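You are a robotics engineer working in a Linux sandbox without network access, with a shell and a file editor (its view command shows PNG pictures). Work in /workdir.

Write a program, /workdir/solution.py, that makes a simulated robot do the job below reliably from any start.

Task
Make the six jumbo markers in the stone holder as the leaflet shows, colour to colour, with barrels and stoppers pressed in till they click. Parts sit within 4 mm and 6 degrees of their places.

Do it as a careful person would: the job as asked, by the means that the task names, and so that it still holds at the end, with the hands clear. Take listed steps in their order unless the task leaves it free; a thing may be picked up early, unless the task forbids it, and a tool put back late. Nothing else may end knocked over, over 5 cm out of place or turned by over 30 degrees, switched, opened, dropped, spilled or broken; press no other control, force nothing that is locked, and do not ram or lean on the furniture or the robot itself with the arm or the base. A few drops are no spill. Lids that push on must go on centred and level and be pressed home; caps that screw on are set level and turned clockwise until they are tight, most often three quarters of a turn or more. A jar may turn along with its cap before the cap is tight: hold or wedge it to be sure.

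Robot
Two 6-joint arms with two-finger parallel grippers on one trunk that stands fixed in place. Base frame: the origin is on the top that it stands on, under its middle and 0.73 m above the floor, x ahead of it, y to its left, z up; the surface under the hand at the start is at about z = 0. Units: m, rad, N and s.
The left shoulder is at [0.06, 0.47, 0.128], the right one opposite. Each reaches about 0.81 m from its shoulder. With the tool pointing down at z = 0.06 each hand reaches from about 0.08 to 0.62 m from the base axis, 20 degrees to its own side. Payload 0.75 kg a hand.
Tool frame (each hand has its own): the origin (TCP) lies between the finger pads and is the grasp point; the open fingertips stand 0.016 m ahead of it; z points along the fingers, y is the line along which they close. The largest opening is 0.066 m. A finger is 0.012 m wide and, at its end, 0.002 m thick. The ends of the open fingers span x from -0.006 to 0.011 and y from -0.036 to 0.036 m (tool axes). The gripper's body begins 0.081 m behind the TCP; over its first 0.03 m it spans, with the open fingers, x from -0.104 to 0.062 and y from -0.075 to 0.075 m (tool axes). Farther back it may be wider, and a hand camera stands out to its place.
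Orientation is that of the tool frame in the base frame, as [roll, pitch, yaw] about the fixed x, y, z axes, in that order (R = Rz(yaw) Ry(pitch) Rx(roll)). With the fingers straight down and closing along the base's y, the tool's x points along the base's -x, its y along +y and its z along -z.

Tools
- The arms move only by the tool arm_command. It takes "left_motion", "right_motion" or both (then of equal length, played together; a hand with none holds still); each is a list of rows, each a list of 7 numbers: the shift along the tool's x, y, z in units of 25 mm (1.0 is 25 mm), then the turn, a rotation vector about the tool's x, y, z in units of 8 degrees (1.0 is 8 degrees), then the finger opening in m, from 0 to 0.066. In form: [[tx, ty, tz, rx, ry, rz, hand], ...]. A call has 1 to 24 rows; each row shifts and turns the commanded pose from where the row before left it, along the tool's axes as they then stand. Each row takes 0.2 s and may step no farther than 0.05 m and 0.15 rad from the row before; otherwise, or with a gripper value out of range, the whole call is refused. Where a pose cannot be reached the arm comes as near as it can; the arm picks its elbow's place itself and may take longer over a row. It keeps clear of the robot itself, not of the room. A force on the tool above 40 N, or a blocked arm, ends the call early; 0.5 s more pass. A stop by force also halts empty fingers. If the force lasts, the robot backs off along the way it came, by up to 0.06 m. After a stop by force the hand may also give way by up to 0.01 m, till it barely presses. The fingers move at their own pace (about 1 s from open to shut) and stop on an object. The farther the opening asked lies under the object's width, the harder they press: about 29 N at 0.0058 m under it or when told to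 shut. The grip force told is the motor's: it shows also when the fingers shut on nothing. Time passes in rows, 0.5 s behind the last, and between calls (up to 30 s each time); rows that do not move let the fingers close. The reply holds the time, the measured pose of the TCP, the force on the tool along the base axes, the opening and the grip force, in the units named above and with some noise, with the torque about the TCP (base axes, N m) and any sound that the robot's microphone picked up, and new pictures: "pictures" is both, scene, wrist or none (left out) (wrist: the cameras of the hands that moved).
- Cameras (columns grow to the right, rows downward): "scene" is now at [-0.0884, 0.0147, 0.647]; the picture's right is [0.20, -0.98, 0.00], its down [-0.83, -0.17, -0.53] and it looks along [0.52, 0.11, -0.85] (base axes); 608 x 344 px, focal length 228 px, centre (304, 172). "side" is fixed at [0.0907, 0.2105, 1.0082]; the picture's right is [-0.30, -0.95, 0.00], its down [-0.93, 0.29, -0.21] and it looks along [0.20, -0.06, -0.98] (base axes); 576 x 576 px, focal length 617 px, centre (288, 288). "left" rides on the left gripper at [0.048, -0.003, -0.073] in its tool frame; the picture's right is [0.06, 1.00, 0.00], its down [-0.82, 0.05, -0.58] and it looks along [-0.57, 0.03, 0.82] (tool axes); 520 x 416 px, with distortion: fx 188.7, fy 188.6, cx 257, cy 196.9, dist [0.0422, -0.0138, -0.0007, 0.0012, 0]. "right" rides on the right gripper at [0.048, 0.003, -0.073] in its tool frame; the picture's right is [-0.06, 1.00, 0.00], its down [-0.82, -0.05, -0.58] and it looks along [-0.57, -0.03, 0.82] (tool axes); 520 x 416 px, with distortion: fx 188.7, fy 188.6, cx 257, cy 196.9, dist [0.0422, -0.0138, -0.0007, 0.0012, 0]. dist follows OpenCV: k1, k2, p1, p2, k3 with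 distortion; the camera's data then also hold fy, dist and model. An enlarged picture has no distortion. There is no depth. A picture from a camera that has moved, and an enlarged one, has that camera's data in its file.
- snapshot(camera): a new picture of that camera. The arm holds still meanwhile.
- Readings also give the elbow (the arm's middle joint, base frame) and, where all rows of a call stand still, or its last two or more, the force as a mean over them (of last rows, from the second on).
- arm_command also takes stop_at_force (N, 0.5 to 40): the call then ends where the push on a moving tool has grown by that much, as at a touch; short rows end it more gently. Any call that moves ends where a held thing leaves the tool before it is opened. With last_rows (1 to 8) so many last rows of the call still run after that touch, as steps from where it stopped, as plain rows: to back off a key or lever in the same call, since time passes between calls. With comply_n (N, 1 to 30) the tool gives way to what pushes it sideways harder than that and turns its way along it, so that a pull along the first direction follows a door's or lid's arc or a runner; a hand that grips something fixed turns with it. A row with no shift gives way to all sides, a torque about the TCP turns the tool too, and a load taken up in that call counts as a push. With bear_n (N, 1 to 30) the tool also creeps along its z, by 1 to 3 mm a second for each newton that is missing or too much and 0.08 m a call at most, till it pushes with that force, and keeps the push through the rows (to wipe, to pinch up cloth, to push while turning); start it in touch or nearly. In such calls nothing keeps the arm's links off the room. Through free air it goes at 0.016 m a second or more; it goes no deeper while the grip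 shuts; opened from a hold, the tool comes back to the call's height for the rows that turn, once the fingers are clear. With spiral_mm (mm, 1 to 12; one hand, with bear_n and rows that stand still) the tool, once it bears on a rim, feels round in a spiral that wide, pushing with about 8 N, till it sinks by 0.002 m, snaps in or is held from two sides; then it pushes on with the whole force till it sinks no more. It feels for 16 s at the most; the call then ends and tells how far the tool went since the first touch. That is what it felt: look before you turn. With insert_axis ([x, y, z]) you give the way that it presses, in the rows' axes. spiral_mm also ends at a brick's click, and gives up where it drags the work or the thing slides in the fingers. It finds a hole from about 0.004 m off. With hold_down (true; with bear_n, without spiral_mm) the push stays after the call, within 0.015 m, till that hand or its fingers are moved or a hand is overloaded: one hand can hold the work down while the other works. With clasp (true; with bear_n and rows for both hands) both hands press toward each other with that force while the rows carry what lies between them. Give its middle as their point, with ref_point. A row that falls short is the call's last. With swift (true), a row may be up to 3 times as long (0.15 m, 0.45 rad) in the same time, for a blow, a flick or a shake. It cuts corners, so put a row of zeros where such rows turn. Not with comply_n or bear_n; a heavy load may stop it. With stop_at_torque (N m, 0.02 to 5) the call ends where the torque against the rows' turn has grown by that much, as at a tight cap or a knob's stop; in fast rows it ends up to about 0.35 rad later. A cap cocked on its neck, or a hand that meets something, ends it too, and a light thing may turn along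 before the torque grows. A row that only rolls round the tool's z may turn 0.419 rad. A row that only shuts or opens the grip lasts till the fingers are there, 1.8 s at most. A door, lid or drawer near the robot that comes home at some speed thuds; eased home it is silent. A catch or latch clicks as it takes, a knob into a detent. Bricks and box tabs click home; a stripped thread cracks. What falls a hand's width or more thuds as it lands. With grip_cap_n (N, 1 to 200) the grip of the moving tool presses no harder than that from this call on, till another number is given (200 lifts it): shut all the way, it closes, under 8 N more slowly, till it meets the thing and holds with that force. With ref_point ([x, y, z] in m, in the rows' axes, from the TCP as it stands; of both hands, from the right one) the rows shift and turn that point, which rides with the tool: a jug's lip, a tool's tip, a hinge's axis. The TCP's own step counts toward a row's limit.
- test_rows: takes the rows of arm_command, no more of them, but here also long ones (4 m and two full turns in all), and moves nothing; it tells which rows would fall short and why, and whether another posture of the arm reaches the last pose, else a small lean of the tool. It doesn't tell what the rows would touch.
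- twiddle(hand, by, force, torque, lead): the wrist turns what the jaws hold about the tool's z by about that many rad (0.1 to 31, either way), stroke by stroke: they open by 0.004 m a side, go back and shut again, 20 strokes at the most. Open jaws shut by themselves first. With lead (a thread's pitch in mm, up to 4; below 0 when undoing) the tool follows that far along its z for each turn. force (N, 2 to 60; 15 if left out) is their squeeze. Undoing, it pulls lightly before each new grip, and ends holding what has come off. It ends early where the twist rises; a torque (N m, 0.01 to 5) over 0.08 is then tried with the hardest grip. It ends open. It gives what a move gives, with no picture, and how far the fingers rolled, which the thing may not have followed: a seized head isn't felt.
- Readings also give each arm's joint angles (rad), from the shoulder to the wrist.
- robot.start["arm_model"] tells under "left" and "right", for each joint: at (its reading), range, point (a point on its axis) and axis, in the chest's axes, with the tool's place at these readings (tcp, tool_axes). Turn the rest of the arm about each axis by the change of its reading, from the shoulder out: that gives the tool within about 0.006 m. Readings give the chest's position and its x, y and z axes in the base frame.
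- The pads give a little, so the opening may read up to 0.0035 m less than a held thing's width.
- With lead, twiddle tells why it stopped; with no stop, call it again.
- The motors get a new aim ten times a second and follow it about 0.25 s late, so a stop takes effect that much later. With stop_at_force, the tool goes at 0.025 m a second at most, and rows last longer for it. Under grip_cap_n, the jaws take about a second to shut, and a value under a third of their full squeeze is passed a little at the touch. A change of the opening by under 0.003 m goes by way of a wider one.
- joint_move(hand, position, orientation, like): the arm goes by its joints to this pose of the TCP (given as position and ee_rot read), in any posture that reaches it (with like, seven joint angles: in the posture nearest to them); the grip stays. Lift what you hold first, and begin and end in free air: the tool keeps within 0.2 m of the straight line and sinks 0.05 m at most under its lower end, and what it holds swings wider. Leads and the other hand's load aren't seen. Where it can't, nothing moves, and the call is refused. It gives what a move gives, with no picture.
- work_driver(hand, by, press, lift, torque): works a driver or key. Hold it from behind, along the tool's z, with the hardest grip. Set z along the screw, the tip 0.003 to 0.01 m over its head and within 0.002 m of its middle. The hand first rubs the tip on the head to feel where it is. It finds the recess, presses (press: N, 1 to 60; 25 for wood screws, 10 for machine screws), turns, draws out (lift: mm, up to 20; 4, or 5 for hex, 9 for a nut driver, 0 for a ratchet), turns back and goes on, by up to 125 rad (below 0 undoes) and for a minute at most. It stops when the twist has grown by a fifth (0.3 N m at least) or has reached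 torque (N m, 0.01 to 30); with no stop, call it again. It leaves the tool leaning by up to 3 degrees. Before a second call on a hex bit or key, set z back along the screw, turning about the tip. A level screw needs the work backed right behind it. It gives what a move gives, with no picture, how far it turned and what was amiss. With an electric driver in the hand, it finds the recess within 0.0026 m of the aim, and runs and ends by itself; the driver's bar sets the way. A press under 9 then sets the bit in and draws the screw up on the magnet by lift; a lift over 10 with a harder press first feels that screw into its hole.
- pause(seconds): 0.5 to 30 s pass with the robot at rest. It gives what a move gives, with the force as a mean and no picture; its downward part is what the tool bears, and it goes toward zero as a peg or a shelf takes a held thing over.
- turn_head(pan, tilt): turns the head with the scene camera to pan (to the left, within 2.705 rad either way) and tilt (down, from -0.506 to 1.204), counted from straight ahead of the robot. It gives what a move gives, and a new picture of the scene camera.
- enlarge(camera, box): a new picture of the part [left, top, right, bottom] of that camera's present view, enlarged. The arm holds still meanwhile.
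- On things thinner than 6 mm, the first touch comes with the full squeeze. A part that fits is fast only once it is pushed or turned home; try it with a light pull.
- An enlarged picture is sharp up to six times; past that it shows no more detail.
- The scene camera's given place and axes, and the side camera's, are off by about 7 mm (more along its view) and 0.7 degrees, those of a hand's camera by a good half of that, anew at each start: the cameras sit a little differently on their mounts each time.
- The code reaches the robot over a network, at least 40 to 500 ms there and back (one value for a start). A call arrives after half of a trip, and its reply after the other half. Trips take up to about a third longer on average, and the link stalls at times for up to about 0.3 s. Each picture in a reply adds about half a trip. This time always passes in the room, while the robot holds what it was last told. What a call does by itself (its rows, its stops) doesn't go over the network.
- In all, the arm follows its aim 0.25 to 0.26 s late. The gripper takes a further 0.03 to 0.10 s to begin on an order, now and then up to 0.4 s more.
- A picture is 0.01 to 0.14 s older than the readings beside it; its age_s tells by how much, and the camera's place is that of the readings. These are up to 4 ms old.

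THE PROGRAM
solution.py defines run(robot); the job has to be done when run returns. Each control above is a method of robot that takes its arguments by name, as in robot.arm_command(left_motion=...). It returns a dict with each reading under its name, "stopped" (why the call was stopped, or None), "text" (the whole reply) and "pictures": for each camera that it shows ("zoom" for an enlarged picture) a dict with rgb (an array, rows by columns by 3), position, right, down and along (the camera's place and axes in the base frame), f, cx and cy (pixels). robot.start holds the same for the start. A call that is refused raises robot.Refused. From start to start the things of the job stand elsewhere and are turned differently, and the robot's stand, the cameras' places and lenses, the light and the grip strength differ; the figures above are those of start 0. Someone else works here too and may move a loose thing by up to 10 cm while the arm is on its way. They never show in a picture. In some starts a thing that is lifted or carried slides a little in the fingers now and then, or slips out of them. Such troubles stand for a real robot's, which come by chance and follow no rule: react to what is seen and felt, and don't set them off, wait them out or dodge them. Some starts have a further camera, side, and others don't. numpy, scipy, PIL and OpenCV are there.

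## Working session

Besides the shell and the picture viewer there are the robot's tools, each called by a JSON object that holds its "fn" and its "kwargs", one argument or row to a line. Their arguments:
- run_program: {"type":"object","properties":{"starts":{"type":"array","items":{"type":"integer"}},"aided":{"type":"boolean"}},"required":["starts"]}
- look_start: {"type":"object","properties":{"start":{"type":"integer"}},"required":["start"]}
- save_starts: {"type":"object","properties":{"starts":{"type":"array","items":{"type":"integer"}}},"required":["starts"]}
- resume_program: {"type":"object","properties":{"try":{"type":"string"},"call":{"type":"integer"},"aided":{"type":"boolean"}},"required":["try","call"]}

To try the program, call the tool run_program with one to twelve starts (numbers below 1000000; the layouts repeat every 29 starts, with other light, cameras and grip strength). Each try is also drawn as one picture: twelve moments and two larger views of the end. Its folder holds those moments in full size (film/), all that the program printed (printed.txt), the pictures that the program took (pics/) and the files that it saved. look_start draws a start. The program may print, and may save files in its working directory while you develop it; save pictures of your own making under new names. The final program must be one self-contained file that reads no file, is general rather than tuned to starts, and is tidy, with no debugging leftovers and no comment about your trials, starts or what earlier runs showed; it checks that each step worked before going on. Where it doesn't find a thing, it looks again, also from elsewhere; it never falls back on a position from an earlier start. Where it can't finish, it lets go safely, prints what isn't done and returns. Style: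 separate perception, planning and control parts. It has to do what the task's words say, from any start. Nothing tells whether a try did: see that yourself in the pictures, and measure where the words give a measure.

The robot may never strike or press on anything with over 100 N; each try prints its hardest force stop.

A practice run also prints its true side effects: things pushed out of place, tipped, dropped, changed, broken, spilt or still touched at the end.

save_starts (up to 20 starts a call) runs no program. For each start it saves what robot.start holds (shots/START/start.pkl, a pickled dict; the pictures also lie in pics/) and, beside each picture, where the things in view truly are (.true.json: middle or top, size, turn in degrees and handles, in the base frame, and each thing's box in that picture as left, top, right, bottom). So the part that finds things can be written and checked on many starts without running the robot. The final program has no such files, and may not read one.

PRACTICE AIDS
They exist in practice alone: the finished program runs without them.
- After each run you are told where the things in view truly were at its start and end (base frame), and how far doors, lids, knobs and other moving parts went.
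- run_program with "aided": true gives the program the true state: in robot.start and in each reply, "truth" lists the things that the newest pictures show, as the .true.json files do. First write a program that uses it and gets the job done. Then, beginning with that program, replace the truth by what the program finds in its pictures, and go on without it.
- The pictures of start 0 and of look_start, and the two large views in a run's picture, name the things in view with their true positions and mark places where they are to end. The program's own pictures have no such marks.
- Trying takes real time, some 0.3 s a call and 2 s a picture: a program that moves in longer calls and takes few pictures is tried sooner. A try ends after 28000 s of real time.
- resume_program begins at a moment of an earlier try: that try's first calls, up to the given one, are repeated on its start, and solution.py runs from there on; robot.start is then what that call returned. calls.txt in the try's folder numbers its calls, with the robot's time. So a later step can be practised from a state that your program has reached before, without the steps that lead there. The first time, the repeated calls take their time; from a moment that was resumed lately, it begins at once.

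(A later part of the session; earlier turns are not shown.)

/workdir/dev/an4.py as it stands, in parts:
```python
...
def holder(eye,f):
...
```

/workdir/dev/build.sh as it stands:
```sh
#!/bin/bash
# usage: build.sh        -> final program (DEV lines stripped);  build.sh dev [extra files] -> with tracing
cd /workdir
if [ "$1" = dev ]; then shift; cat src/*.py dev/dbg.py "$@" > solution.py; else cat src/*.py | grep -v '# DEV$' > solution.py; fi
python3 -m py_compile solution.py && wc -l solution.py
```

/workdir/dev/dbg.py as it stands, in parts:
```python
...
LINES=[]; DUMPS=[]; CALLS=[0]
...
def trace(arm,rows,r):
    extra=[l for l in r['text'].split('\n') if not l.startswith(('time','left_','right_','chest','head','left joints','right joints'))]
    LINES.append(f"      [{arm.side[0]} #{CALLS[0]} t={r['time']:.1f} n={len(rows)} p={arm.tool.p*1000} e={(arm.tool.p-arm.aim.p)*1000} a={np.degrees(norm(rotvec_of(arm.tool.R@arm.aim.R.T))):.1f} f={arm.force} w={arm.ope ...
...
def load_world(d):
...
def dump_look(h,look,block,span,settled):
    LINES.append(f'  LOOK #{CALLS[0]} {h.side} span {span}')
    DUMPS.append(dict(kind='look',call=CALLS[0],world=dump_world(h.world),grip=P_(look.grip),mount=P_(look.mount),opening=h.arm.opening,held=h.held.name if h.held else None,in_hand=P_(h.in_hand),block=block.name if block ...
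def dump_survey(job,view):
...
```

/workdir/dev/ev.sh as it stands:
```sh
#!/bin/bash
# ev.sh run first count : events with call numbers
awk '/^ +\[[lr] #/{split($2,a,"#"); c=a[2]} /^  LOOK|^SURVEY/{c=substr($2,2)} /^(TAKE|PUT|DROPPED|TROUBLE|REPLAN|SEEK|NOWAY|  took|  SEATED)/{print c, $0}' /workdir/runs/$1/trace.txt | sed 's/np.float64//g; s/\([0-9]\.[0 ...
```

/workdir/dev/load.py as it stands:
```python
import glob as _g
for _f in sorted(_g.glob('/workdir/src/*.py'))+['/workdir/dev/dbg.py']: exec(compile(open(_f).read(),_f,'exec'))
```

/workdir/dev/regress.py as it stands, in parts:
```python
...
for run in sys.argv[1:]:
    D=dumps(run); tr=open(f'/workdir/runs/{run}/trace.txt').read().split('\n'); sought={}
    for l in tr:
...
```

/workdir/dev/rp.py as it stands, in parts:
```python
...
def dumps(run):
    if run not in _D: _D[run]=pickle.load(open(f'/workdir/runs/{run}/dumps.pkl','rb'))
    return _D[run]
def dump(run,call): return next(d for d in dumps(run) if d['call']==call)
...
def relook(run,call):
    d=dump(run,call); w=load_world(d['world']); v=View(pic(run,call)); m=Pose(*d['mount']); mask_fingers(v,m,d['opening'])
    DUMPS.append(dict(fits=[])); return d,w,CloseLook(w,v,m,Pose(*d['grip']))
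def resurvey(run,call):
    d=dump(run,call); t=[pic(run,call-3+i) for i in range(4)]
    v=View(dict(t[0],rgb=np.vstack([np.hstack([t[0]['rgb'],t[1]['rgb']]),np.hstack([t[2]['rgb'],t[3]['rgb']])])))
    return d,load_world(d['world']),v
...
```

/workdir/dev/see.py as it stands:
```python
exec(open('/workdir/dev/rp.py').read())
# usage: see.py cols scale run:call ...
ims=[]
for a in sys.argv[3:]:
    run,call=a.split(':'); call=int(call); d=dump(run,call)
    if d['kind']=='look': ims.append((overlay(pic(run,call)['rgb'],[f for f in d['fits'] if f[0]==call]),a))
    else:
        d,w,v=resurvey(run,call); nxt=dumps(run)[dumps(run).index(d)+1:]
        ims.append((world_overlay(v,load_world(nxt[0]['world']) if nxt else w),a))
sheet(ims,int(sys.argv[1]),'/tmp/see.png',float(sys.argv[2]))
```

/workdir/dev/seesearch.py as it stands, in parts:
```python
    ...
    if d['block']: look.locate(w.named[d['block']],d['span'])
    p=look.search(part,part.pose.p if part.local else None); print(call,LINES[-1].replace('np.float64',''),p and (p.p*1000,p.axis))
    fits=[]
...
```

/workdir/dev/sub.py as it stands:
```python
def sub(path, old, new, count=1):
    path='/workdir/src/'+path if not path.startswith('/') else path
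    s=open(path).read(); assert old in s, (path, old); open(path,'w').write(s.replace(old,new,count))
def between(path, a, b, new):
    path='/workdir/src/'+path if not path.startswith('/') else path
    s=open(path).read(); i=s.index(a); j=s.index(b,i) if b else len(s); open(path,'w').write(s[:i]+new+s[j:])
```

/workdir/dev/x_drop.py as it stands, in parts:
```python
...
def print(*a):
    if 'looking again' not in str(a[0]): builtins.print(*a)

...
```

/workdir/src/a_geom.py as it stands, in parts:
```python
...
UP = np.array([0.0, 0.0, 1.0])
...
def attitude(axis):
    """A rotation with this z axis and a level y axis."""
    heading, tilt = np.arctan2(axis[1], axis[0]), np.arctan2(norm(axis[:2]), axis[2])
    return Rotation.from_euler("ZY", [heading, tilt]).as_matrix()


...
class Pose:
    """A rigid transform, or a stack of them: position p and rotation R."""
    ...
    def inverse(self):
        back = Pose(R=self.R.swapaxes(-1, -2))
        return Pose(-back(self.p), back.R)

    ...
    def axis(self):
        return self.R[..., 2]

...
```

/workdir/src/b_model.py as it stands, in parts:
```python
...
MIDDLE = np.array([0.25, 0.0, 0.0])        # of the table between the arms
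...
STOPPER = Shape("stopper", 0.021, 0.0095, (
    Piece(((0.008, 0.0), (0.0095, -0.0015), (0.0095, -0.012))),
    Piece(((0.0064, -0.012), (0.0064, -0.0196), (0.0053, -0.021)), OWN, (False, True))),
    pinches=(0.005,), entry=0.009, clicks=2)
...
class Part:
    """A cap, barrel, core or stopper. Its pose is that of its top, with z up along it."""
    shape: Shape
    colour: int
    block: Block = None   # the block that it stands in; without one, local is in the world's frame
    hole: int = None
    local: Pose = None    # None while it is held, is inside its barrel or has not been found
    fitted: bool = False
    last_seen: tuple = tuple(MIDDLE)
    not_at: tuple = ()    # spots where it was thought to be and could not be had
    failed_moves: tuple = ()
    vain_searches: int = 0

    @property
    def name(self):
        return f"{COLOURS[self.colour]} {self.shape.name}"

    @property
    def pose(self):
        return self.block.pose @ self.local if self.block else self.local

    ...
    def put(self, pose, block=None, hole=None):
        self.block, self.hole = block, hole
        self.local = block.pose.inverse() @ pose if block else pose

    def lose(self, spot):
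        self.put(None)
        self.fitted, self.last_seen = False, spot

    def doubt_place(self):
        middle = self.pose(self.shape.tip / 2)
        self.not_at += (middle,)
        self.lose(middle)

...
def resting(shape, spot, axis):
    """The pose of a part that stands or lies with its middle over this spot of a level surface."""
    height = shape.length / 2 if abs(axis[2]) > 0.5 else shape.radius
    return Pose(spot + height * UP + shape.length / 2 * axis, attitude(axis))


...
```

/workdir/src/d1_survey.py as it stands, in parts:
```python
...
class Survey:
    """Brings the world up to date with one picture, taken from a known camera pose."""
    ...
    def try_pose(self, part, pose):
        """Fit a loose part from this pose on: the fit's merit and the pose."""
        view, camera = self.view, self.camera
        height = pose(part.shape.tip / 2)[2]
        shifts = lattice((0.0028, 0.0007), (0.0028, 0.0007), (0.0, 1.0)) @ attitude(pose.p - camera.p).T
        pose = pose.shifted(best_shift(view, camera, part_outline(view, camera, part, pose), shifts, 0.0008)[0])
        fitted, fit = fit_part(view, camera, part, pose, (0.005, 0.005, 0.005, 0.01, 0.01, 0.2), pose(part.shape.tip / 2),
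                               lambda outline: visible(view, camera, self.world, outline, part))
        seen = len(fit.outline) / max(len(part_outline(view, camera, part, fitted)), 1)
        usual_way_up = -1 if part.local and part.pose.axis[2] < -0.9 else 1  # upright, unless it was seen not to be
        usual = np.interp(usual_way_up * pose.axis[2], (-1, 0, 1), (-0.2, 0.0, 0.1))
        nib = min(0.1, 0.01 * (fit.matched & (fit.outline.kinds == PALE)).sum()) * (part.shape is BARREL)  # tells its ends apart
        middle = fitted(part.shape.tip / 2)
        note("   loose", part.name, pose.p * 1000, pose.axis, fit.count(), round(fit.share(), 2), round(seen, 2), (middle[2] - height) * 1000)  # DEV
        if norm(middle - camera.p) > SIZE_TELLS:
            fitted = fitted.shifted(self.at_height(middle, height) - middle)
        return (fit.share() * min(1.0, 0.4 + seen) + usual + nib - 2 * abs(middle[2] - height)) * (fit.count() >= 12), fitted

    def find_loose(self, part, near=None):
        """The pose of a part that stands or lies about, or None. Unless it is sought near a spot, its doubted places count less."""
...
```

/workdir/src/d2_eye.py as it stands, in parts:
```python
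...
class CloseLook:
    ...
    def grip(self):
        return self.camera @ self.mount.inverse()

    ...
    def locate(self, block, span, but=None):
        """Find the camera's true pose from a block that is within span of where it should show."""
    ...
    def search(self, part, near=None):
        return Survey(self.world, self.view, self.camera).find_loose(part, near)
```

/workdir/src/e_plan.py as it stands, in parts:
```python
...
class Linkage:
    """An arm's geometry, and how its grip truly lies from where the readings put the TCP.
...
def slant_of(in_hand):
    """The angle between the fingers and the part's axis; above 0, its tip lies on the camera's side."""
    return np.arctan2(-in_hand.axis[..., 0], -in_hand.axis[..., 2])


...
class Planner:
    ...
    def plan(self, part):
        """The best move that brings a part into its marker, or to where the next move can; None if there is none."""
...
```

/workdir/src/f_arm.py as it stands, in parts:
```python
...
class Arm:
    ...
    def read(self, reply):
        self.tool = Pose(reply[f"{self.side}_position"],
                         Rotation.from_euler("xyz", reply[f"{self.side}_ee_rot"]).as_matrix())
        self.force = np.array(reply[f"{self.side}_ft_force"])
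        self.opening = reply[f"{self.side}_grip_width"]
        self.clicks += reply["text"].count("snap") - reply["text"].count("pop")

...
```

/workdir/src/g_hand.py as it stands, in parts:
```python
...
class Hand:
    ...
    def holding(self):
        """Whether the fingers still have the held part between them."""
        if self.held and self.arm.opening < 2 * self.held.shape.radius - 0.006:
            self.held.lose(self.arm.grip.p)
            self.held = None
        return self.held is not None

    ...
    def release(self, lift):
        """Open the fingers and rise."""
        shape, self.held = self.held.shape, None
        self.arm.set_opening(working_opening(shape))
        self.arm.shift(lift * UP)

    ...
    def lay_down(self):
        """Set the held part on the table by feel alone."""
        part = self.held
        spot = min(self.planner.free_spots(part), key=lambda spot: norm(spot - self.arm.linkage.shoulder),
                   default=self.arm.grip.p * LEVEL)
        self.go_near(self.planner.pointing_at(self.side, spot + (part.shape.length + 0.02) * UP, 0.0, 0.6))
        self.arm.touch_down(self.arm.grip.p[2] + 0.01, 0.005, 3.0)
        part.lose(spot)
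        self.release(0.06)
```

{"fn": "run_program", "kwargs": {
  "starts": [1047,1048,1051,1053,1054,1056]
}}

```text
start 1047: the program ran to its end; ended at 2221 s after 1396 calls; force stops 0; side effects: none; picture: runs/024_start1047/film.png
truly, at the start (base frame, m): stone marker holder middle [0.23, 0.14, 0.02], turned 168.0 degrees; red ink core middle [0.27, -0.228, 0.047], turned -85.0 degrees; orange ink core middle [0.318, -0.224, 0.047], turned -85.0 degrees; yellow ink core middle [0.263, -0.132, 0.047], turned -85.0 degrees; green ink core middle [0.314, -0.176, 0.047], turned -85.0 degrees; blue ink core middle [0.266, -0.18, 0.047], turned -85.0 degrees; purple ink core middle [0.31, -0.128, 0.047], turned -85.0 degrees; red marker barrel middle [0.285, 0.355, 0.071], turned -56.0 degrees; red end stopper middle [0.342, -0.088, 0.011], turned -66.0 degrees; orange marker barrel middle [0.219, 0.368, 0.071], turned -56.0 degrees; orange end stopper middle [0.442, -0.192, 0.011], turned -147.0 degrees; yellow marker barrel middle [0.312, 0.315, 0.071], turned -56.0 degrees; yellow end stopper middle [0.368, 0.005, 0.011], turned 110.0 degrees; green marker barrel middle [0.272, 0.288, 0.071], turned -56.0 degrees; green end stopper middle [0.216, -0.03, 0.011], turned 18.0 degrees; blue marker barrel middle [0.259, 0.395, 0.071], turned -56.0 degrees
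truly, at the end (base frame, m): stone marker holder middle [0.23, 0.14, 0.02], turned 168.0 degrees; red ink core middle [0.332, 0.118, 0.087], turned -102.0 degrees; orange ink core middle [0.292, 0.128, 0.087], turned -124.0 degrees; yellow ink core middle [0.251, 0.135, 0.087], turned -76.0 degrees; green ink core middle [0.209, 0.145, 0.087], turned -141.0 degrees; blue ink core middle [0.168, 0.152, 0.087], turned -123.0 degrees; purple ink core middle [0.127, 0.16, 0.087], turned -85.0 degrees; red marker barrel middle [0.333, 0.118, 0.075], turned -44.0 degrees; red end stopper middle [0.333, 0.117, 0.142], turned -37.0 degrees; orange marker barrel middle [0.292, 0.127, 0.075], turned -63.0 degrees; orange end stopper middle [0.292, 0.127, 0.142], turned -37.0 degrees; yellow marker barrel middle [0.251, 0.135, 0.075], turned -50.0 degrees; yellow end stopper middle [0.251, 0.211, 0.011], turned 65.0 degrees; green marker barrel middle [0.209, 0.144, 0.075], turned -57.0 degrees; green end stopper middle [0.209, 0.143, 0.142], turned 19.0 degrees; blue marker barrel middle [0.169, 0.153, 0.075], turned -82.0 degrees
['yellow barrel', 'blue ink core', 'yellow stopper']
Not fitted: yellow stopper

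start 1048: the program ran to its end; ended at 1780 s after 1012 calls; force stops 0; side effects: none; picture: runs/024_start1048/film.png
truly, at the start (base frame, m): stone marker holder middle [0.206, 0.028, 0.02], turned -28.0 degrees; red ink core middle [0.36, -0.309, 0.047], turned -90.0 degrees; orange ink core middle [0.408, -0.309, 0.047], turned -90.0 degrees; yellow ink core middle [0.36, -0.213, 0.047], turned -90.0 degrees; green ink core middle [0.408, -0.261, 0.047], turned -90.0 degrees; blue ink core middle [0.36, -0.261, 0.047], turned -90.0 degrees; purple ink core middle [0.408, -0.213, 0.047], turned -90.0 degrees; red marker barrel middle [0.37, 0.239, 0.071], turned -121.0 degrees; red end stopper middle [0.459, -0.295, 0.011], turned 90.0 degrees; orange marker barrel middle [0.353, 0.305, 0.071], turned -121.0 degrees; orange end stopper middle [0.375, -0.125, 0.011], turned -41.0 degrees; yellow marker barrel middle [0.346, 0.198, 0.071], turned -121.0 degrees; yellow end stopper middle [0.475, -0.247, 0.011], turned 48.0 degrees; green marker barrel middle [0.305, 0.222, 0.071], turned -121.0 degrees; green end stopper middle [0.389, -0.045, 0.011], turned 0.0 degrees; blue marker barrel middle [0.395, 0.28, 0.071], turned -121.0 degrees
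truly, at the end (base frame, m): stone marker holder middle [0.206, 0.028, 0.02], turned -28.0 degrees; red ink core middle [0.359, -0.31, 0.047], turned -90.0 degrees; orange ink core middle [0.15, 0.059, 0.087], turned -13.0 degrees; yellow ink core middle [0.187, 0.038, 0.087], turned -15.0 degrees; green ink core middle [0.225, 0.019, 0.087], turned -90.0 degrees; blue ink core middle [0.262, 0.0, 0.087], turned -24.0 degrees; purple ink core middle [0.298, -0.02, 0.087], turned -155.0 degrees; red marker barrel middle [0.079, 0.031, 0.03], turned 174.0 degrees; red end stopper middle [0.459, -0.295, 0.011], turned 90.0 degrees; orange marker barrel middle [0.15, 0.058, 0.076], turned -148.0 degrees; orange end stopper middle [0.15, 0.058, 0.142], turned -44.0 degrees; yellow marker barrel middle [0.187, 0.038, 0.075], turned 123.0 degrees; yellow end stopper middle [0.187, 0.038, 0.142], turned 136.0 degrees; green marker barrel middle [0.225, 0.019, 0.075], turned -100.0 degrees; green end stopper middle [0.225, 0.019, 0.142], turned 10.0 degrees; blue marker barrel middle [0.262, -0.001, 0.075], turned -141.0 degrees
['red barrel', 'purple ink core', 'red stopper']
Not fitted: red barrel, red ink core, red stopper

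start 1051: the program ran to its end; ended at 1836 s after 1304 calls; force stops 0; side effects: none; picture: runs/024_start1051/film.png
truly, at the start (base frame, m): stone marker holder middle [0.168, 0.159, 0.02], turned -49.0 degrees; red ink core middle [0.349, -0.162, 0.047], turned -93.0 degrees; orange ink core middle [0.397, -0.165, 0.047], turned -93.0 degrees; yellow ink core middle [0.355, -0.066, 0.047], turned -93.0 degrees; green ink core middle [0.4, -0.117, 0.047], turned -93.0 degrees; blue ink core middle [0.352, -0.114, 0.047], turned -93.0 degrees; purple ink core middle [0.403, -0.069, 0.047], turned -93.0 degrees; red marker barrel middle [0.393, 0.322, 0.071], turned -82.0 degrees; red end stopper middle [0.23, -0.006, 0.011], turned 151.0 degrees; orange marker barrel middle [0.339, 0.362, 0.071], turned -82.0 degrees; orange end stopper middle [0.199, -0.15, 0.011], turned 6.0 degrees; yellow marker barrel middle [0.4, 0.274, 0.071], turned -82.0 degrees; yellow end stopper middle [0.334, -0.202, 0.011], turned -23.0 degrees; green marker barrel middle [0.353, 0.267, 0.071], turned -82.0 degrees; green end stopper middle [0.203, -0.072, 0.011], turned -56.0 degrees; blue marker barrel middle [0.386, 0.369, 0.071], turned -82.0 degrees
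truly, at the end (base frame, m): stone marker holder middle [0.168, 0.159, 0.02], turned -49.0 degrees; red ink core middle [0.099, 0.238, 0.087], turned -51.0 degrees; orange ink core middle [0.126, 0.208, 0.087], turned -118.0 degrees; yellow ink core middle [0.154, 0.174, 0.087], turned -113.0 degrees; green ink core middle [0.182, 0.143, 0.087], turned -93.0 degrees; blue ink core middle [0.201, 0.134, 0.071], turned -102.0 degrees; purple ink core middle [0.236, 0.079, 0.087], turned -97.0 degrees; red marker barrel middle [0.1, 0.239, 0.075], turned -172.0 degrees; red end stopper middle [0.1, 0.239, 0.142], turned 78.0 degrees; orange marker barrel middle [0.127, 0.207, 0.075], turned -125.0 degrees; orange end stopper middle [0.127, 0.207, 0.142], turned 7.0 degrees; yellow marker barrel middle [0.154, 0.174, 0.075], turned -12.0 degrees; yellow end stopper middle [0.154, 0.174, 0.142], turned 2.0 degrees; green marker barrel middle [0.182, 0.142, 0.075], turned 155.0 degrees; green end stopper middle [0.182, 0.142, 0.142], turned -62.0 degrees; blue marker barrel middle [0.209, 0.111, 0.075], turned -135.0 degrees
['yellow barrel', 'blue ink core', 'yellow stopper']
Not fitted: blue ink core, blue stopper

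start 1053: the program ran to its end; ended at 1300 s after 1061 calls; force stops 0; side effects: none; picture: runs/024_start1053/film.png
truly, at the start (base frame, m): stone marker holder middle [0.283, 0.05, 0.02], turned -90.0 degrees; red ink core middle [0.284, -0.25, 0.047], turned -87.0 degrees; orange ink core middle [0.332, -0.248, 0.047], turned -87.0 degrees; yellow ink core middle [0.278, -0.154, 0.047], turned -87.0 degrees; green ink core middle [0.329, -0.2, 0.047], turned -87.0 degrees; blue ink core middle [0.281, -0.202, 0.047], turned -87.0 degrees; purple ink core middle [0.326, -0.152, 0.047], turned -87.0 degrees; red marker barrel middle [0.196, 0.308, 0.071], turned -127.0 degrees; red end stopper middle [0.208, -0.022, 0.011], turned -105.0 degrees; orange marker barrel middle [0.187, 0.375, 0.071], turned -127.0 degrees; orange end stopper middle [0.256, -0.313, 0.011], turned -33.0 degrees; yellow marker barrel middle [0.167, 0.27, 0.071], turned -127.0 degrees; yellow end stopper middle [0.347, -0.063, 0.011], turned -105.0 degrees; green marker barrel middle [0.129, 0.299, 0.071], turned -127.0 degrees; green end stopper middle [0.406, 0.03, 0.011], turned -20.0 degrees; blue marker barrel middle [0.225, 0.346, 0.071], turned -127.0 degrees
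truly, at the end (base frame, m): stone marker holder middle [0.283, 0.05, 0.02], turned -90.0 degrees; red ink core middle [0.283, 0.154, 0.087], turned -109.0 degrees; orange ink core middle [0.283, 0.113, 0.087], turned -37.0 degrees; yellow ink core middle [0.283, 0.071, 0.087], turned -38.0 degrees; green ink core middle [0.283, 0.029, 0.087], turned -114.0 degrees; blue ink core middle [0.282, -0.013, 0.087], turned -64.0 degrees; purple ink core middle [0.282, -0.054, 0.087], turned -53.0 degrees; red marker barrel middle [0.283, 0.155, 0.075], turned -146.0 degrees; red end stopper middle [0.284, 0.155, 0.142], turned -114.0 degrees; orange marker barrel middle [0.283, 0.113, 0.075], turned 3.0 degrees; orange end stopper middle [0.283, 0.113, 0.142], turned -48.0 degrees; yellow marker barrel middle [0.283, 0.071, 0.075], turned -141.0 degrees; yellow end stopper middle [0.283, 0.071, 0.142], turned 177.0 degrees; green marker barrel middle [0.283, 0.029, 0.075], turned -89.0 degrees; green end stopper middle [0.283, 0.029, 0.142], turned -76.0 degrees; blue marker barrel middle [0.283, -0.013, 0.075], turned -155.0 degrees
['purple barrel', 'orange ink core', 'green stopper']
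All six markers are made.

start 1054: the program ran to its end; ended at 2350 s after 1440 calls; force stops 0; side effects: none; picture: runs/024_start1054/film.png
truly, at the start (base frame, m): stone marker holder middle [0.167, 0.11, 0.02], turned 108.0 degrees; red ink core middle [0.314, -0.205, 0.047], turned -84.0 degrees; orange ink core middle [0.361, -0.199, 0.047], turned -84.0 degrees; yellow ink core middle [0.303, -0.109, 0.047], turned -84.0 degrees; green ink core middle [0.356, -0.152, 0.047], turned -84.0 degrees; blue ink core middle [0.309, -0.157, 0.047], turned -84.0 degrees; purple ink core middle [0.351, -0.104, 0.047], turned -84.0 degrees; red marker barrel middle [0.357, 0.276, 0.071], turned -77.0 degrees; red end stopper middle [0.361, -0.29, 0.01], turned 5.0 degrees; orange marker barrel middle [0.299, 0.312, 0.071], turned -77.0 degrees; orange end stopper middle [0.28, 0.145, 0.011], turned -143.0 degrees; yellow marker barrel middle [0.367, 0.229, 0.071], turned -77.0 degrees; yellow end stopper middle [0.279, 0.107, 0.011], turned -17.0 degrees; green marker barrel middle [0.32, 0.218, 0.071], turned -77.0 degrees; green end stopper middle [0.466, -0.176, 0.011], turned 101.0 degrees; blue marker barrel middle [0.346, 0.323, 0.071], turned -77.0 degrees
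truly, at the end (base frame, m): stone marker holder middle [0.167, 0.11, 0.02], turned 108.0 degrees; red ink core middle [0.2, 0.011, 0.087], turned -77.0 degrees; orange ink core middle [0.188, 0.05, 0.087], turned -20.0 degrees; yellow ink core middle [0.173, 0.09, 0.087], turned -74.0 degrees; green ink core middle [0.102, 0.037, 0.006], turned -58.0 degrees; blue ink core middle [0.148, 0.168, 0.087], turned -99.0 degrees; purple ink core middle [0.135, 0.21, 0.087], turned -64.0 degrees; red marker barrel middle [0.2, 0.01, 0.075], turned -55.0 degrees; red end stopper middle [0.2, 0.011, 0.142], turned -31.0 degrees; orange marker barrel middle [0.187, 0.05, 0.075], turned -113.0 degrees; orange end stopper middle [0.187, 0.05, 0.142], turned -121.0 degrees; yellow marker barrel middle [0.174, 0.09, 0.075], turned -133.0 degrees; yellow end stopper middle [0.174, 0.089, 0.142], turned 12.0 degrees; green marker barrel middle [0.161, 0.13, 0.075], turned -90.0 degrees; green end stopper middle [0.466, -0.176, 0.011], turned 101.0 degrees; blue marker barrel middle [0.148, 0.169, 0.075], turned -32.0 degrees
['blue barrel', 'green ink core', 'yellow stopper']
Not fitted: green ink core, green stopper

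start 1056: the program ran to its end; ended at 2219 s after 1422 calls; force stops 0; side effects: none; picture: runs/024_start1056/film.png
truly, at the start (base frame, m): stone marker holder middle [0.201, 0.151, 0.02], turned 180.0 degrees; red ink core middle [0.352, -0.142, 0.047], turned -91.0 degrees; orange ink core middle [0.4, -0.143, 0.047], turned -91.0 degrees; yellow ink core middle [0.354, -0.046, 0.047], turned -91.0 degrees; green ink core middle [0.401, -0.095, 0.047], turned -91.0 degrees; blue ink core middle [0.353, -0.094, 0.047], turned -91.0 degrees; purple ink core middle [0.402, -0.047, 0.047], turned -91.0 degrees; red marker barrel middle [0.382, 0.378, 0.071], turned -91.0 degrees; red end stopper middle [0.37, 0.093, 0.011], turned -49.0 degrees; orange marker barrel middle [0.335, 0.427, 0.071], turned -91.0 degrees; orange end stopper middle [0.472, -0.09, 0.011], turned -166.0 degrees; yellow marker barrel middle [0.381, 0.33, 0.071], turned -91.0 degrees; yellow end stopper middle [0.178, -0.155, 0.011], turned 162.0 degrees; green marker barrel middle [0.333, 0.331, 0.071], turned -91.0 degrees; green end stopper middle [0.201, -0.082, 0.011], turned 54.0 degrees; blue marker barrel middle [0.383, 0.426, 0.071], turned -91.0 degrees
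truly, at the end (base frame, m): stone marker holder middle [0.201, 0.151, 0.02], turned 180.0 degrees; red ink core middle [0.307, 0.15, 0.087], turned -30.0 degrees; orange ink core middle [0.264, 0.151, 0.087], turned -103.0 degrees; yellow ink core middle [0.222, 0.15, 0.087], turned -76.0 degrees; green ink core middle [0.179, 0.152, 0.087], turned -97.0 degrees; blue ink core middle [0.138, 0.152, 0.087], turned -114.0 degrees; purple ink core middle [0.097, 0.151, 0.087], turned -105.0 degrees; red marker barrel middle [0.306, 0.15, 0.075], turned -143.0 degrees; red end stopper middle [0.307, 0.15, 0.142], turned 82.0 degrees; orange marker barrel middle [0.264, 0.151, 0.075], turned -114.0 degrees; orange end stopper middle [0.265, 0.151, 0.142], turned 170.0 degrees; yellow marker barrel middle [0.222, 0.15, 0.075], turned -130.0 degrees; yellow end stopper middle [0.222, 0.149, 0.142], turned 174.0 degrees; green marker barrel middle [0.18, 0.151, 0.075], turned -113.0 degrees; green end stopper middle [0.11, 0.397, 0.01], turned 33.0 degrees; blue marker barrel middle [0.138, 0.151, 0.075], turned -172.0 degrees
['green barrel', 'orange ink core', 'green stopper']
Not fitted: green stopper
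```

```bash
cd /workdir; dev/build.sh dev; for r in 1047:yellow.stopper 1054:green.ink 1056:green.stopper; do echo == $r; dev/ev.sh 024_start${r%%:*} 0 2000 | grep -E "${r##*:}|DROPPED|TROUBLE|REPLAN" | awk -v p="${r##*:}" '$0~p{f=1} f' | head -17; done; for r in 1047 1048 1051 1054 1056; do ls runs/024_start$r/film | tail -1; done
```

```text
2152 solution.py
== 1047:yellow.stopper
949 TAKE yellow stopper left 0.1 [ 0.38 -0. 0.02] [-0. 0. 1.]
966 took yellow stopper [-4.36 0.75 5.65] 25.03 [-0.42 0. -0.91]
966 PUT yellow stopper left 0.0 final
970 DROPPED at [242.8 136.9 214.2]
972 TROUBLE the held thing left the tool 
980 TAKE yellow stopper left 0.5 [0.26 0.2 0.02] [ 0. -0. 1.]
983 TROUBLE the yellow stopper is not where it was 
990 TAKE yellow stopper left 1.1 [0.26 0.2 0.02] [ 0. -0. 1.]
994 TROUBLE the yellow stopper is not where it was 
1002 SEEK yellow stopper [0.26 0.2 0.01]
1008 TAKE yellow stopper left 1.5 [0.26 0.21 0.02] [ 0. -0. 1.]
1020 TAKE yellow stopper left 11.8 [0.27 0.2 0.01] [ 0.85 -0.52 0.01]
1024 TAKE yellow stopper left 1.4 [0.26 0.21 0.02] [0. 0. 1.]
1031 NOWAY yellow stopper [0.26 0.21 0. ] [-0.01 -0.01 -1. ]
1031 SEEK yellow stopper [0.26 0.21 0.01]
1037 TAKE yellow stopper left 1.5 [0.26 0.21 0.02] [-0. 0. 1.]
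1043 TROUBLE the yellow stopper is not where it was 
== 1054:green.ink
545 TAKE green ink core right 1.2 [ 0.34 -0.16 0.09] [0. 0. 1.]
563 took green ink core [-8.57 -0.45 -1.56] 34.59 [-0.57 0. -0.82]
567 PUT green ink core right 0.9 final
572 DROPPED at [151.8 61.1 357.6]
574 TROUBLE the held thing left the tool 
582 NOWAY green ink core [0.05 0.01 0.01] [-0.86 -0.51 -0. ]
582 SEEK green ink core [0.08 0.03 0.01]
595 NOWAY green ink core [0.05 0.01 0.01] [-0.86 -0.51 0.01]
595 SEEK green ink core [0.08 0.03 0.01]
608 NOWAY green ink core [0.12 0.05 0.01] [0.86 0.52 0. ]
608 SEEK green ink core [0.08 0.03 0.01]
621 NOWAY green ink core [0.12 0.05 0.01] [0.86 0.52 0. ]
621 SEEK green ink core [0.08 0.03 0.01]
634 NOWAY green ink core [0.12 0.05 0.01] [0.86 0.52 0. ]
634 SEEK green ink core [0.08 0.03 0.01]
647 NOWAY green ink core [0.12 0.05 0.01] [0.86 0.52 0. ]
647 SEEK green ink core [0.08 0.03 0.01]
== 1056:green.stopper
1046 TAKE green stopper left 0.2 [ 0.21 -0.08 0.02] [-0. 0. 1.]
1061 took green stopper [-1.89 -0.15 6.91] 25.64 [-0.43 -0. -0.9 ]
1066 PUT green stopper left 0.1 final
1070 DROPPED at [169.1 172.3 212.8]
1072 TROUBLE the held thing left the tool 
1080 NOWAY green stopper [0.12 0.4 0.01] [ 0.54 -0.84 -0. ]
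1080 SEEK green stopper [0.12 0.41 0.01]
1086 NOWAY green stopper [0.12 0.41 0.02] [ 0. -0. 1.]
1086 SEEK green stopper [0.12 0.41 0.01]
1091 NOWAY green stopper [0.12 0.4 0.02] [ 0. -0. 1.]
1091 SEEK green stopper [0.12 0.4 0.01]
1096 NOWAY green stopper [0.12 0.4 0.02] [-0. -0. 1.]
1096 SEEK green stopper [0.12 0.4 0.01]
1101 NOWAY green stopper [0.12 0.4 0.02] [-0. -0. 1.]
1101 SEEK green stopper [0.12 0.4 0.01]
1106 NOWAY green stopper [0.12 0.4 0.02] [ 0. -0. 1.]
1106 SEEK green stopper [0.12 0.4 0.01]
11_2221s.png
11_1780s.png
11_1836s.png
11_2350s.png
11_2219s.png
```

```bash
cd /workdir; export OMP_NUM_THREADS=1 OPENBLAS_NUM_THREADS=1; awk '/LOOK #983/{f=1} f{print} /TROUBLE/{if(f)exit}' runs/024_start1047/trace.txt | sed 's/np.float64//g' | cut -c1-130; cat dev/seesearch.py; python3 dev/see.py 2 0.5 024_start1047:983 024_start1047:1008 024_start1054:595 024_start1056:1086
```

```text
  LOOK #983 left span 0.016
    locate holder 101 0.81 [-0.53 -1.3  -2.37] [-0.6  -0.08  0.01] 1
  offset left [ 8.35 -3.82  0.61] [ 0.36 -0.66  0.82]
   loose yellow stopper [259.18 204.83  -0.  ] [-0. -0. -1.] 49 0.72 1.03 6.517913373870381
   loose yellow stopper [261.05 208.27  21.39] [0. 0. 1.] 27 0.44 1.03 5.518333695391837
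   loose yellow stopper [254.89 198.91   9.5 ] [-0.5  -0.87  0.  ] 35 0.55 1.0 -7.282938815771875
   loose yellow stopper [262.55 209.51   9.5 ] [0.71 0.71 0.  ] 29 0.4 1.03 -10.735071499825981
   loose yellow stopper [256.45 211.09   9.5 ] [-0.5   0.87  0.  ] 24 0.27 1.0 7.795415701288212
   loose yellow stopper [253.38 200.43   9.5 ] [-0.71 -0.71  0.  ] 34 0.53 1.0 -7.369192438216831
  found yellow stopper 0.53 [0.53, 0.52, 0.52, 0.51, 0.38, 0.26]
TROUBLE the yellow stopper is not where it was 
# seesearch.py cols run:call:part_name ... : what a search finds in these looks
exec(open('/workdir/dev/rp.py').read())
ims=[]
for a in sys.argv[2:]:
    run,call,name=a.split(':'); call=int(call); name=name.replace('_',' ')
    d,w,look=relook(run,call); part=w.named[name]; LINES.clear()
    if d['block']: look.locate(w.named[d['block']],d['span'])
    p=look.search(part,part.pose.p if part.local else None); print(call,LINES[-1].replace('np.float64',''),p and (p.p*1000,p.axis))
    fits=[]
    if p: fits=[fit_part(look.view,look.camera,part,p,(1e-5,1e-5),p.p,lambda o:visible(look.view,look.camera,w,o,part))[1]]
    ims.append((draw(look.view,fits,0.9),f'{run[-4:]} {call}'))
sheet(ims,int(sys.argv[1]),'/tmp/see.png')
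```

View /tmp/see.png

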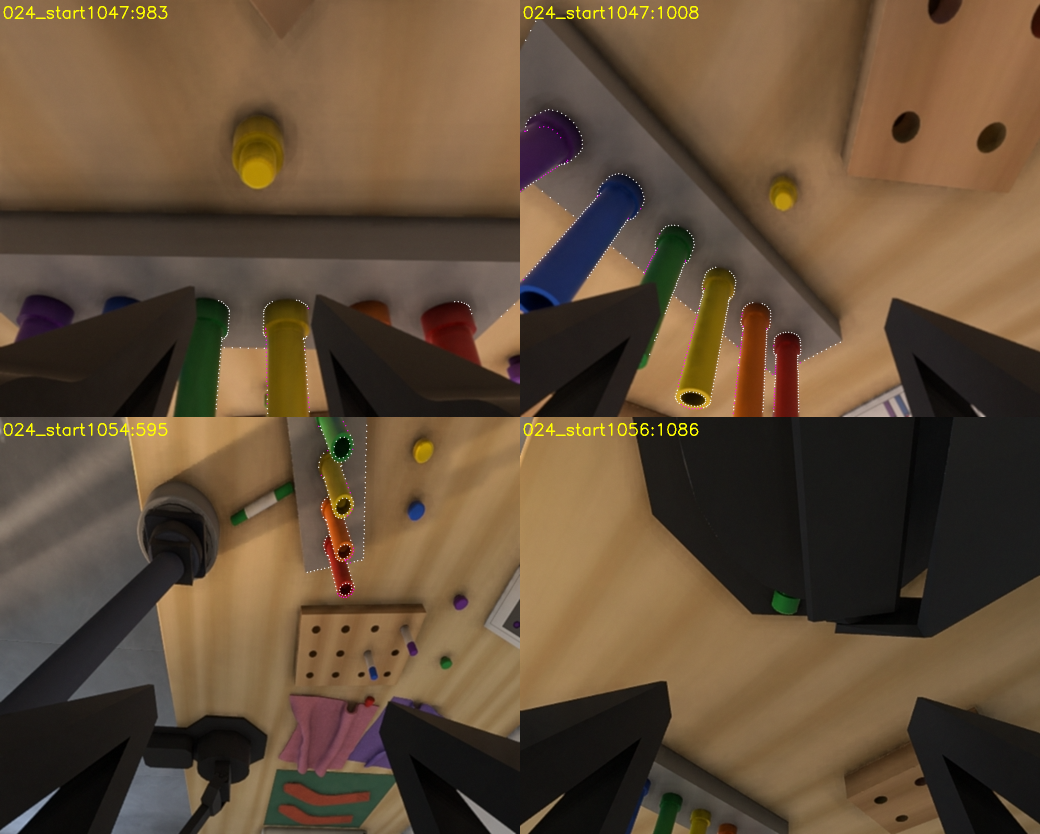

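```bash
cd /workdir; export OMP_NUM_THREADS=1 OPENBLAS_NUM_THREADS=1; python3 - <<'EOF'
exec(open('/workdir/dev/rp.py').read())
import time
def planner(run,call):
    d=dump(run,call); w=load_world(d['world'])
    sh={x['side']:x['shoulder'] for x in dumps(run) if x['kind']=='look'}
    return w,Planner(w,{s:Linkage(sh[s]) for s in ('left','right')})
def show(P,part,tag):
    for n in (0,1,3):
        part.not_at=(MIDDLE,)*n; t=time.time(); m=P.plan(part)
        print(tag,n,m and (m.side,round(m.cost,1),round(np.degrees(slant_of(m.grip.inverse()@part.pose))),'final' if m.seat.host else (m.seat.pose.p,m.seat.pose.axis)),round(time.time()-t,1))
        if m: break
w,P=planner('024_start1047',1008); part=w.named['yellow stopper']
for xy in ((0.259,0.205),(0.3,0.0),(0.2,-0.1),(0.42,0.2)):
    part.put(resting(STOPPER,np.r_[xy,0],-UP)); show(P,part,xy)
w,P=planner('024_start1054',595); part=w.named['green ink core']
print(w.holder.pose.p)
part.put(Pose((0.12,0.05,0.006),attitude(np.array([0.86,0.52,0])))); show(P,part,'core')
EOF
```

```text
(0.259, 0.205) 0 None 0.8
(0.259, 0.205) 1 ('left', np.float64(24.8), 140, (array([ 0.07, -0.12,  0.01]), array([-0.71, -0.71,  0.  ]))) 9.7
(0.3, 0.0) 0 ('right', np.float64(8.1), 140, (array([ 0.09, -0.1 ,  0.01]), array([0.71, 0.71, 0.  ]))) 9.7
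(0.2, -0.1) 0 ('right', np.float64(7.9), 140, (array([ 0.09, -0.1 ,  0.01]), array([0.71, 0.71, 0.  ]))) 9.5
(0.42, 0.2) 0 ('left', np.float64(7.8), 140, (array([ 0.07, -0.12,  0.01]), array([-0.71, -0.71,  0.  ]))) 9.2
[0.15 0.1  0.  ]
core 0 None 0.7
core 1 None 0.7
core 3 None 0.7
```

```bash
cd /workdir; export OMP_NUM_THREADS=1 OPENBLAS_NUM_THREADS=1; cat > /tmp/e.py <<'EOF'
exec(open('/workdir/dev/sub.py').read())
sub('d1_survey.py', '''        usual_way_up = -1 if part.local and part.pose.axis[2] < -0.9 else 1  # upright, unless it was seen not to be
        usual = np.interp(usual_way_up * pose.axis[2], (-1, 0, 1), (-0.2, 0.0, 0.1))
''', '''        usual = 0.0 if part.fallen else np.interp(pose.axis[2], (-1, 0, 1), (-0.2, 0.0, 0.1))
''')
sub('b_model.py', '''    last_seen: tuple = tuple(MIDDLE)
''', '''    fallen: bool = False  # if so, it may have come to rest any way up
    last_seen: tuple = tuple(MIDDLE)
''')
sub('b_model.py', '''    def doubt_place(self):''', '''    def fall(self, spot):
        self.lose(spot)
        self.fallen = True

    def doubt_place(self):''')
sub('g_hand.py', 'self.held.lose(self.arm.grip.p)', 'self.held.fall(self.arm.grip.p)')
sub('g_hand.py', '''        part.lose(spot)
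        self.release(0.06)''', '''        part.fall(spot)
        self.release(0.06)''')
EOF
python3 /tmp/e.py; python3 - <<'EOF'
exec(open('/workdir/dev/rp.py').read())
import re
for run,name,first in (('024_start1047','yellow stopper',972),('024_start1053','green stopper',0),('024_start1051','yellow stopper',0),('024_start1054','yellow stopper',0)):
    tr=open(f'/workdir/runs/{run}/trace.txt').read().split('\n'); calls=[]; dropped=False; took=False
    for l in tr:
        if l.startswith(('  LOOK','SURVEY')): call=int(l.split()[1][1:])
        if l.startswith('  took '+name):
            if dropped: break
            took=True
        if l.startswith('DROPPED') and took: dropped=True
        if dropped and l.startswith('  found '+name): calls.append(call)
    for call in calls[:7]:
        d=dump(run,call); LINES.clear()
        if d['kind']=='survey':
            _,w,v=resurvey(run,call); part=w.named[name]; part.fallen=True; p=Survey(w,v,v.stated).find_loose(part)
        else:
            _,w,look=relook(run,call); part=w.named[name]; part.fallen=True
            if d['block']: look.locate(w.named[d['block']],d['span'])
            p=look.search(part,part.pose.p if part.local else None)
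        print(run,call,d['kind'],LINES[-1].replace('np.float64',''),p and (p.p*1000,p.axis))
EOF
```

```text
024_start1047 980 survey   found yellow stopper 0.87 [0.87, 0.77, 0.73, 0.67, 0.64, 0.5] (array([260.5 , 206.15,   0.  ]), array([-0.,  0., -1.]))
024_start1047 983 look   found yellow stopper 0.71 [0.71, 0.53, 0.52, 0.42, 0.38, 0.26] (array([260.29, 210.32,   6.52]), array([ 0.  ,  0.01, -1.  ]))
024_start1047 990 survey   found yellow stopper 0.63 [0.63, 0.57, 0.53, 0.5, 0.44, 0.27] (array([260.51, 206.07,   0.  ]), array([-0., -0., -1.]))
024_start1047 994 look   found yellow stopper 0.73 [0.73, 0.59, 0.58, 0.57, 0.56, 0.49] (array([264.3 , 211.18,  10.57]), array([-0.  ,  0.01, -1.  ]))
024_start1047 1002 survey   found yellow stopper 0.43 [0.43, 0.37, 0.3, 0.27, 0.27, 0.07] None
024_start1047 1008 look   found yellow stopper 0.6 [0.6, 0.42, 0.31, 0.28, 0.27, 0.06] None
024_start1047 1011 look   found yellow stopper 0.85 [0.85, 0.75, 0.67, 0.66, 0.66, 0.61] (array([257.59, 208.86,  21.  ]), array([-0.,  0.,  1.]))
024_start1053 799 survey   found green stopper 0.97 [0.97, 0.97, 0.9, 0.59, 0.5, 0.47] (array([413.04,  62.39,   9.48]), array([ 0.66,  0.75, -0.  ]))
024_start1053 802 look   found green stopper 0.93 [0.93, 0.93, 0.47, 0.47, 0.42, 0.42] (array([411.26,  62.07,   6.54]), array([0.67, 0.75, 0.01]))
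024_start1053 810 look   found green stopper 0.78 [0.78, 0.78, 0.77, 0.4, 0.38, 0.28] (array([413.24,  62.22,   7.42]), array([0.67, 0.74, 0.01]))
024_start1051 1138 survey   found yellow stopper 0.89 [0.89, 0.89, 0.72, 0.69, 0.67, 0.58, -0.0, -0.0] (array([133.25, 132.1 ,  38.48]), array([-0.94, -0.35, -0.  ]))
024_start1051 1142 look   found yellow stopper 0.84 [0.84, 0.84, 0.84, 0.84, 0.81, 0.81, 0.5, 0.5] (array([133.02, 131.9 ,  38.32]), array([-0.94, -0.35, -0.01]))
024_start1054 1109 survey   found yellow stopper 0.9 [0.9, 0.86, 0.64, 0.61, 0.46, 0.43] (array([243.23, 169.14,   0.  ]), array([-0.,  0., -1.]))
024_start1054 1112 look   found yellow stopper 0.84 [0.84, 0.79, 0.68, 0.62, 0.52, 0.46, 0.28, 0.25] (array([242.65, 174.1 ,  19.4 ]), array([-0.,  0.,  1.]))
024_start1054 1120 look   found yellow stopper 0.85 [0.85, 0.66, 0.65, 0.53, 0.49, 0.29] (array([239.66, 166.11,   1.7 ]), array([-0.  ,  0.01, -1.  ]))
024_start1054 1123 look   found yellow stopper 0.87 [0.87, 0.85, 0.6, 0.55, 0.51, 0.43, 0.31, 0.22] (array([242.2 , 173.11,  19.67]), array([-0.,  0.,  1.]))
024_start1054 1126 look   found yellow stopper 0.87 [0.87, 0.8, 0.61, 0.51, 0.42, 0.39, 0.28, 0.24] (array([243.07, 174.1 ,  19.64]), array([-0.,  0.,  1.]))
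024_start1054 1129 look   found yellow stopper 0.87 [0.87, 0.53, 0.49, 0.46, 0.46, 0.44] (array([238.57, 164.77,   1.94]), array([ 0.,  0., -1.]))
024_start1054 1132 look   found yellow stopper 0.86 [0.86, 0.76, 0.71, 0.66, 0.57, 0.5] (array([243.27, 167.89,  19.77]), array([-0.,  0.,  1.]))
```

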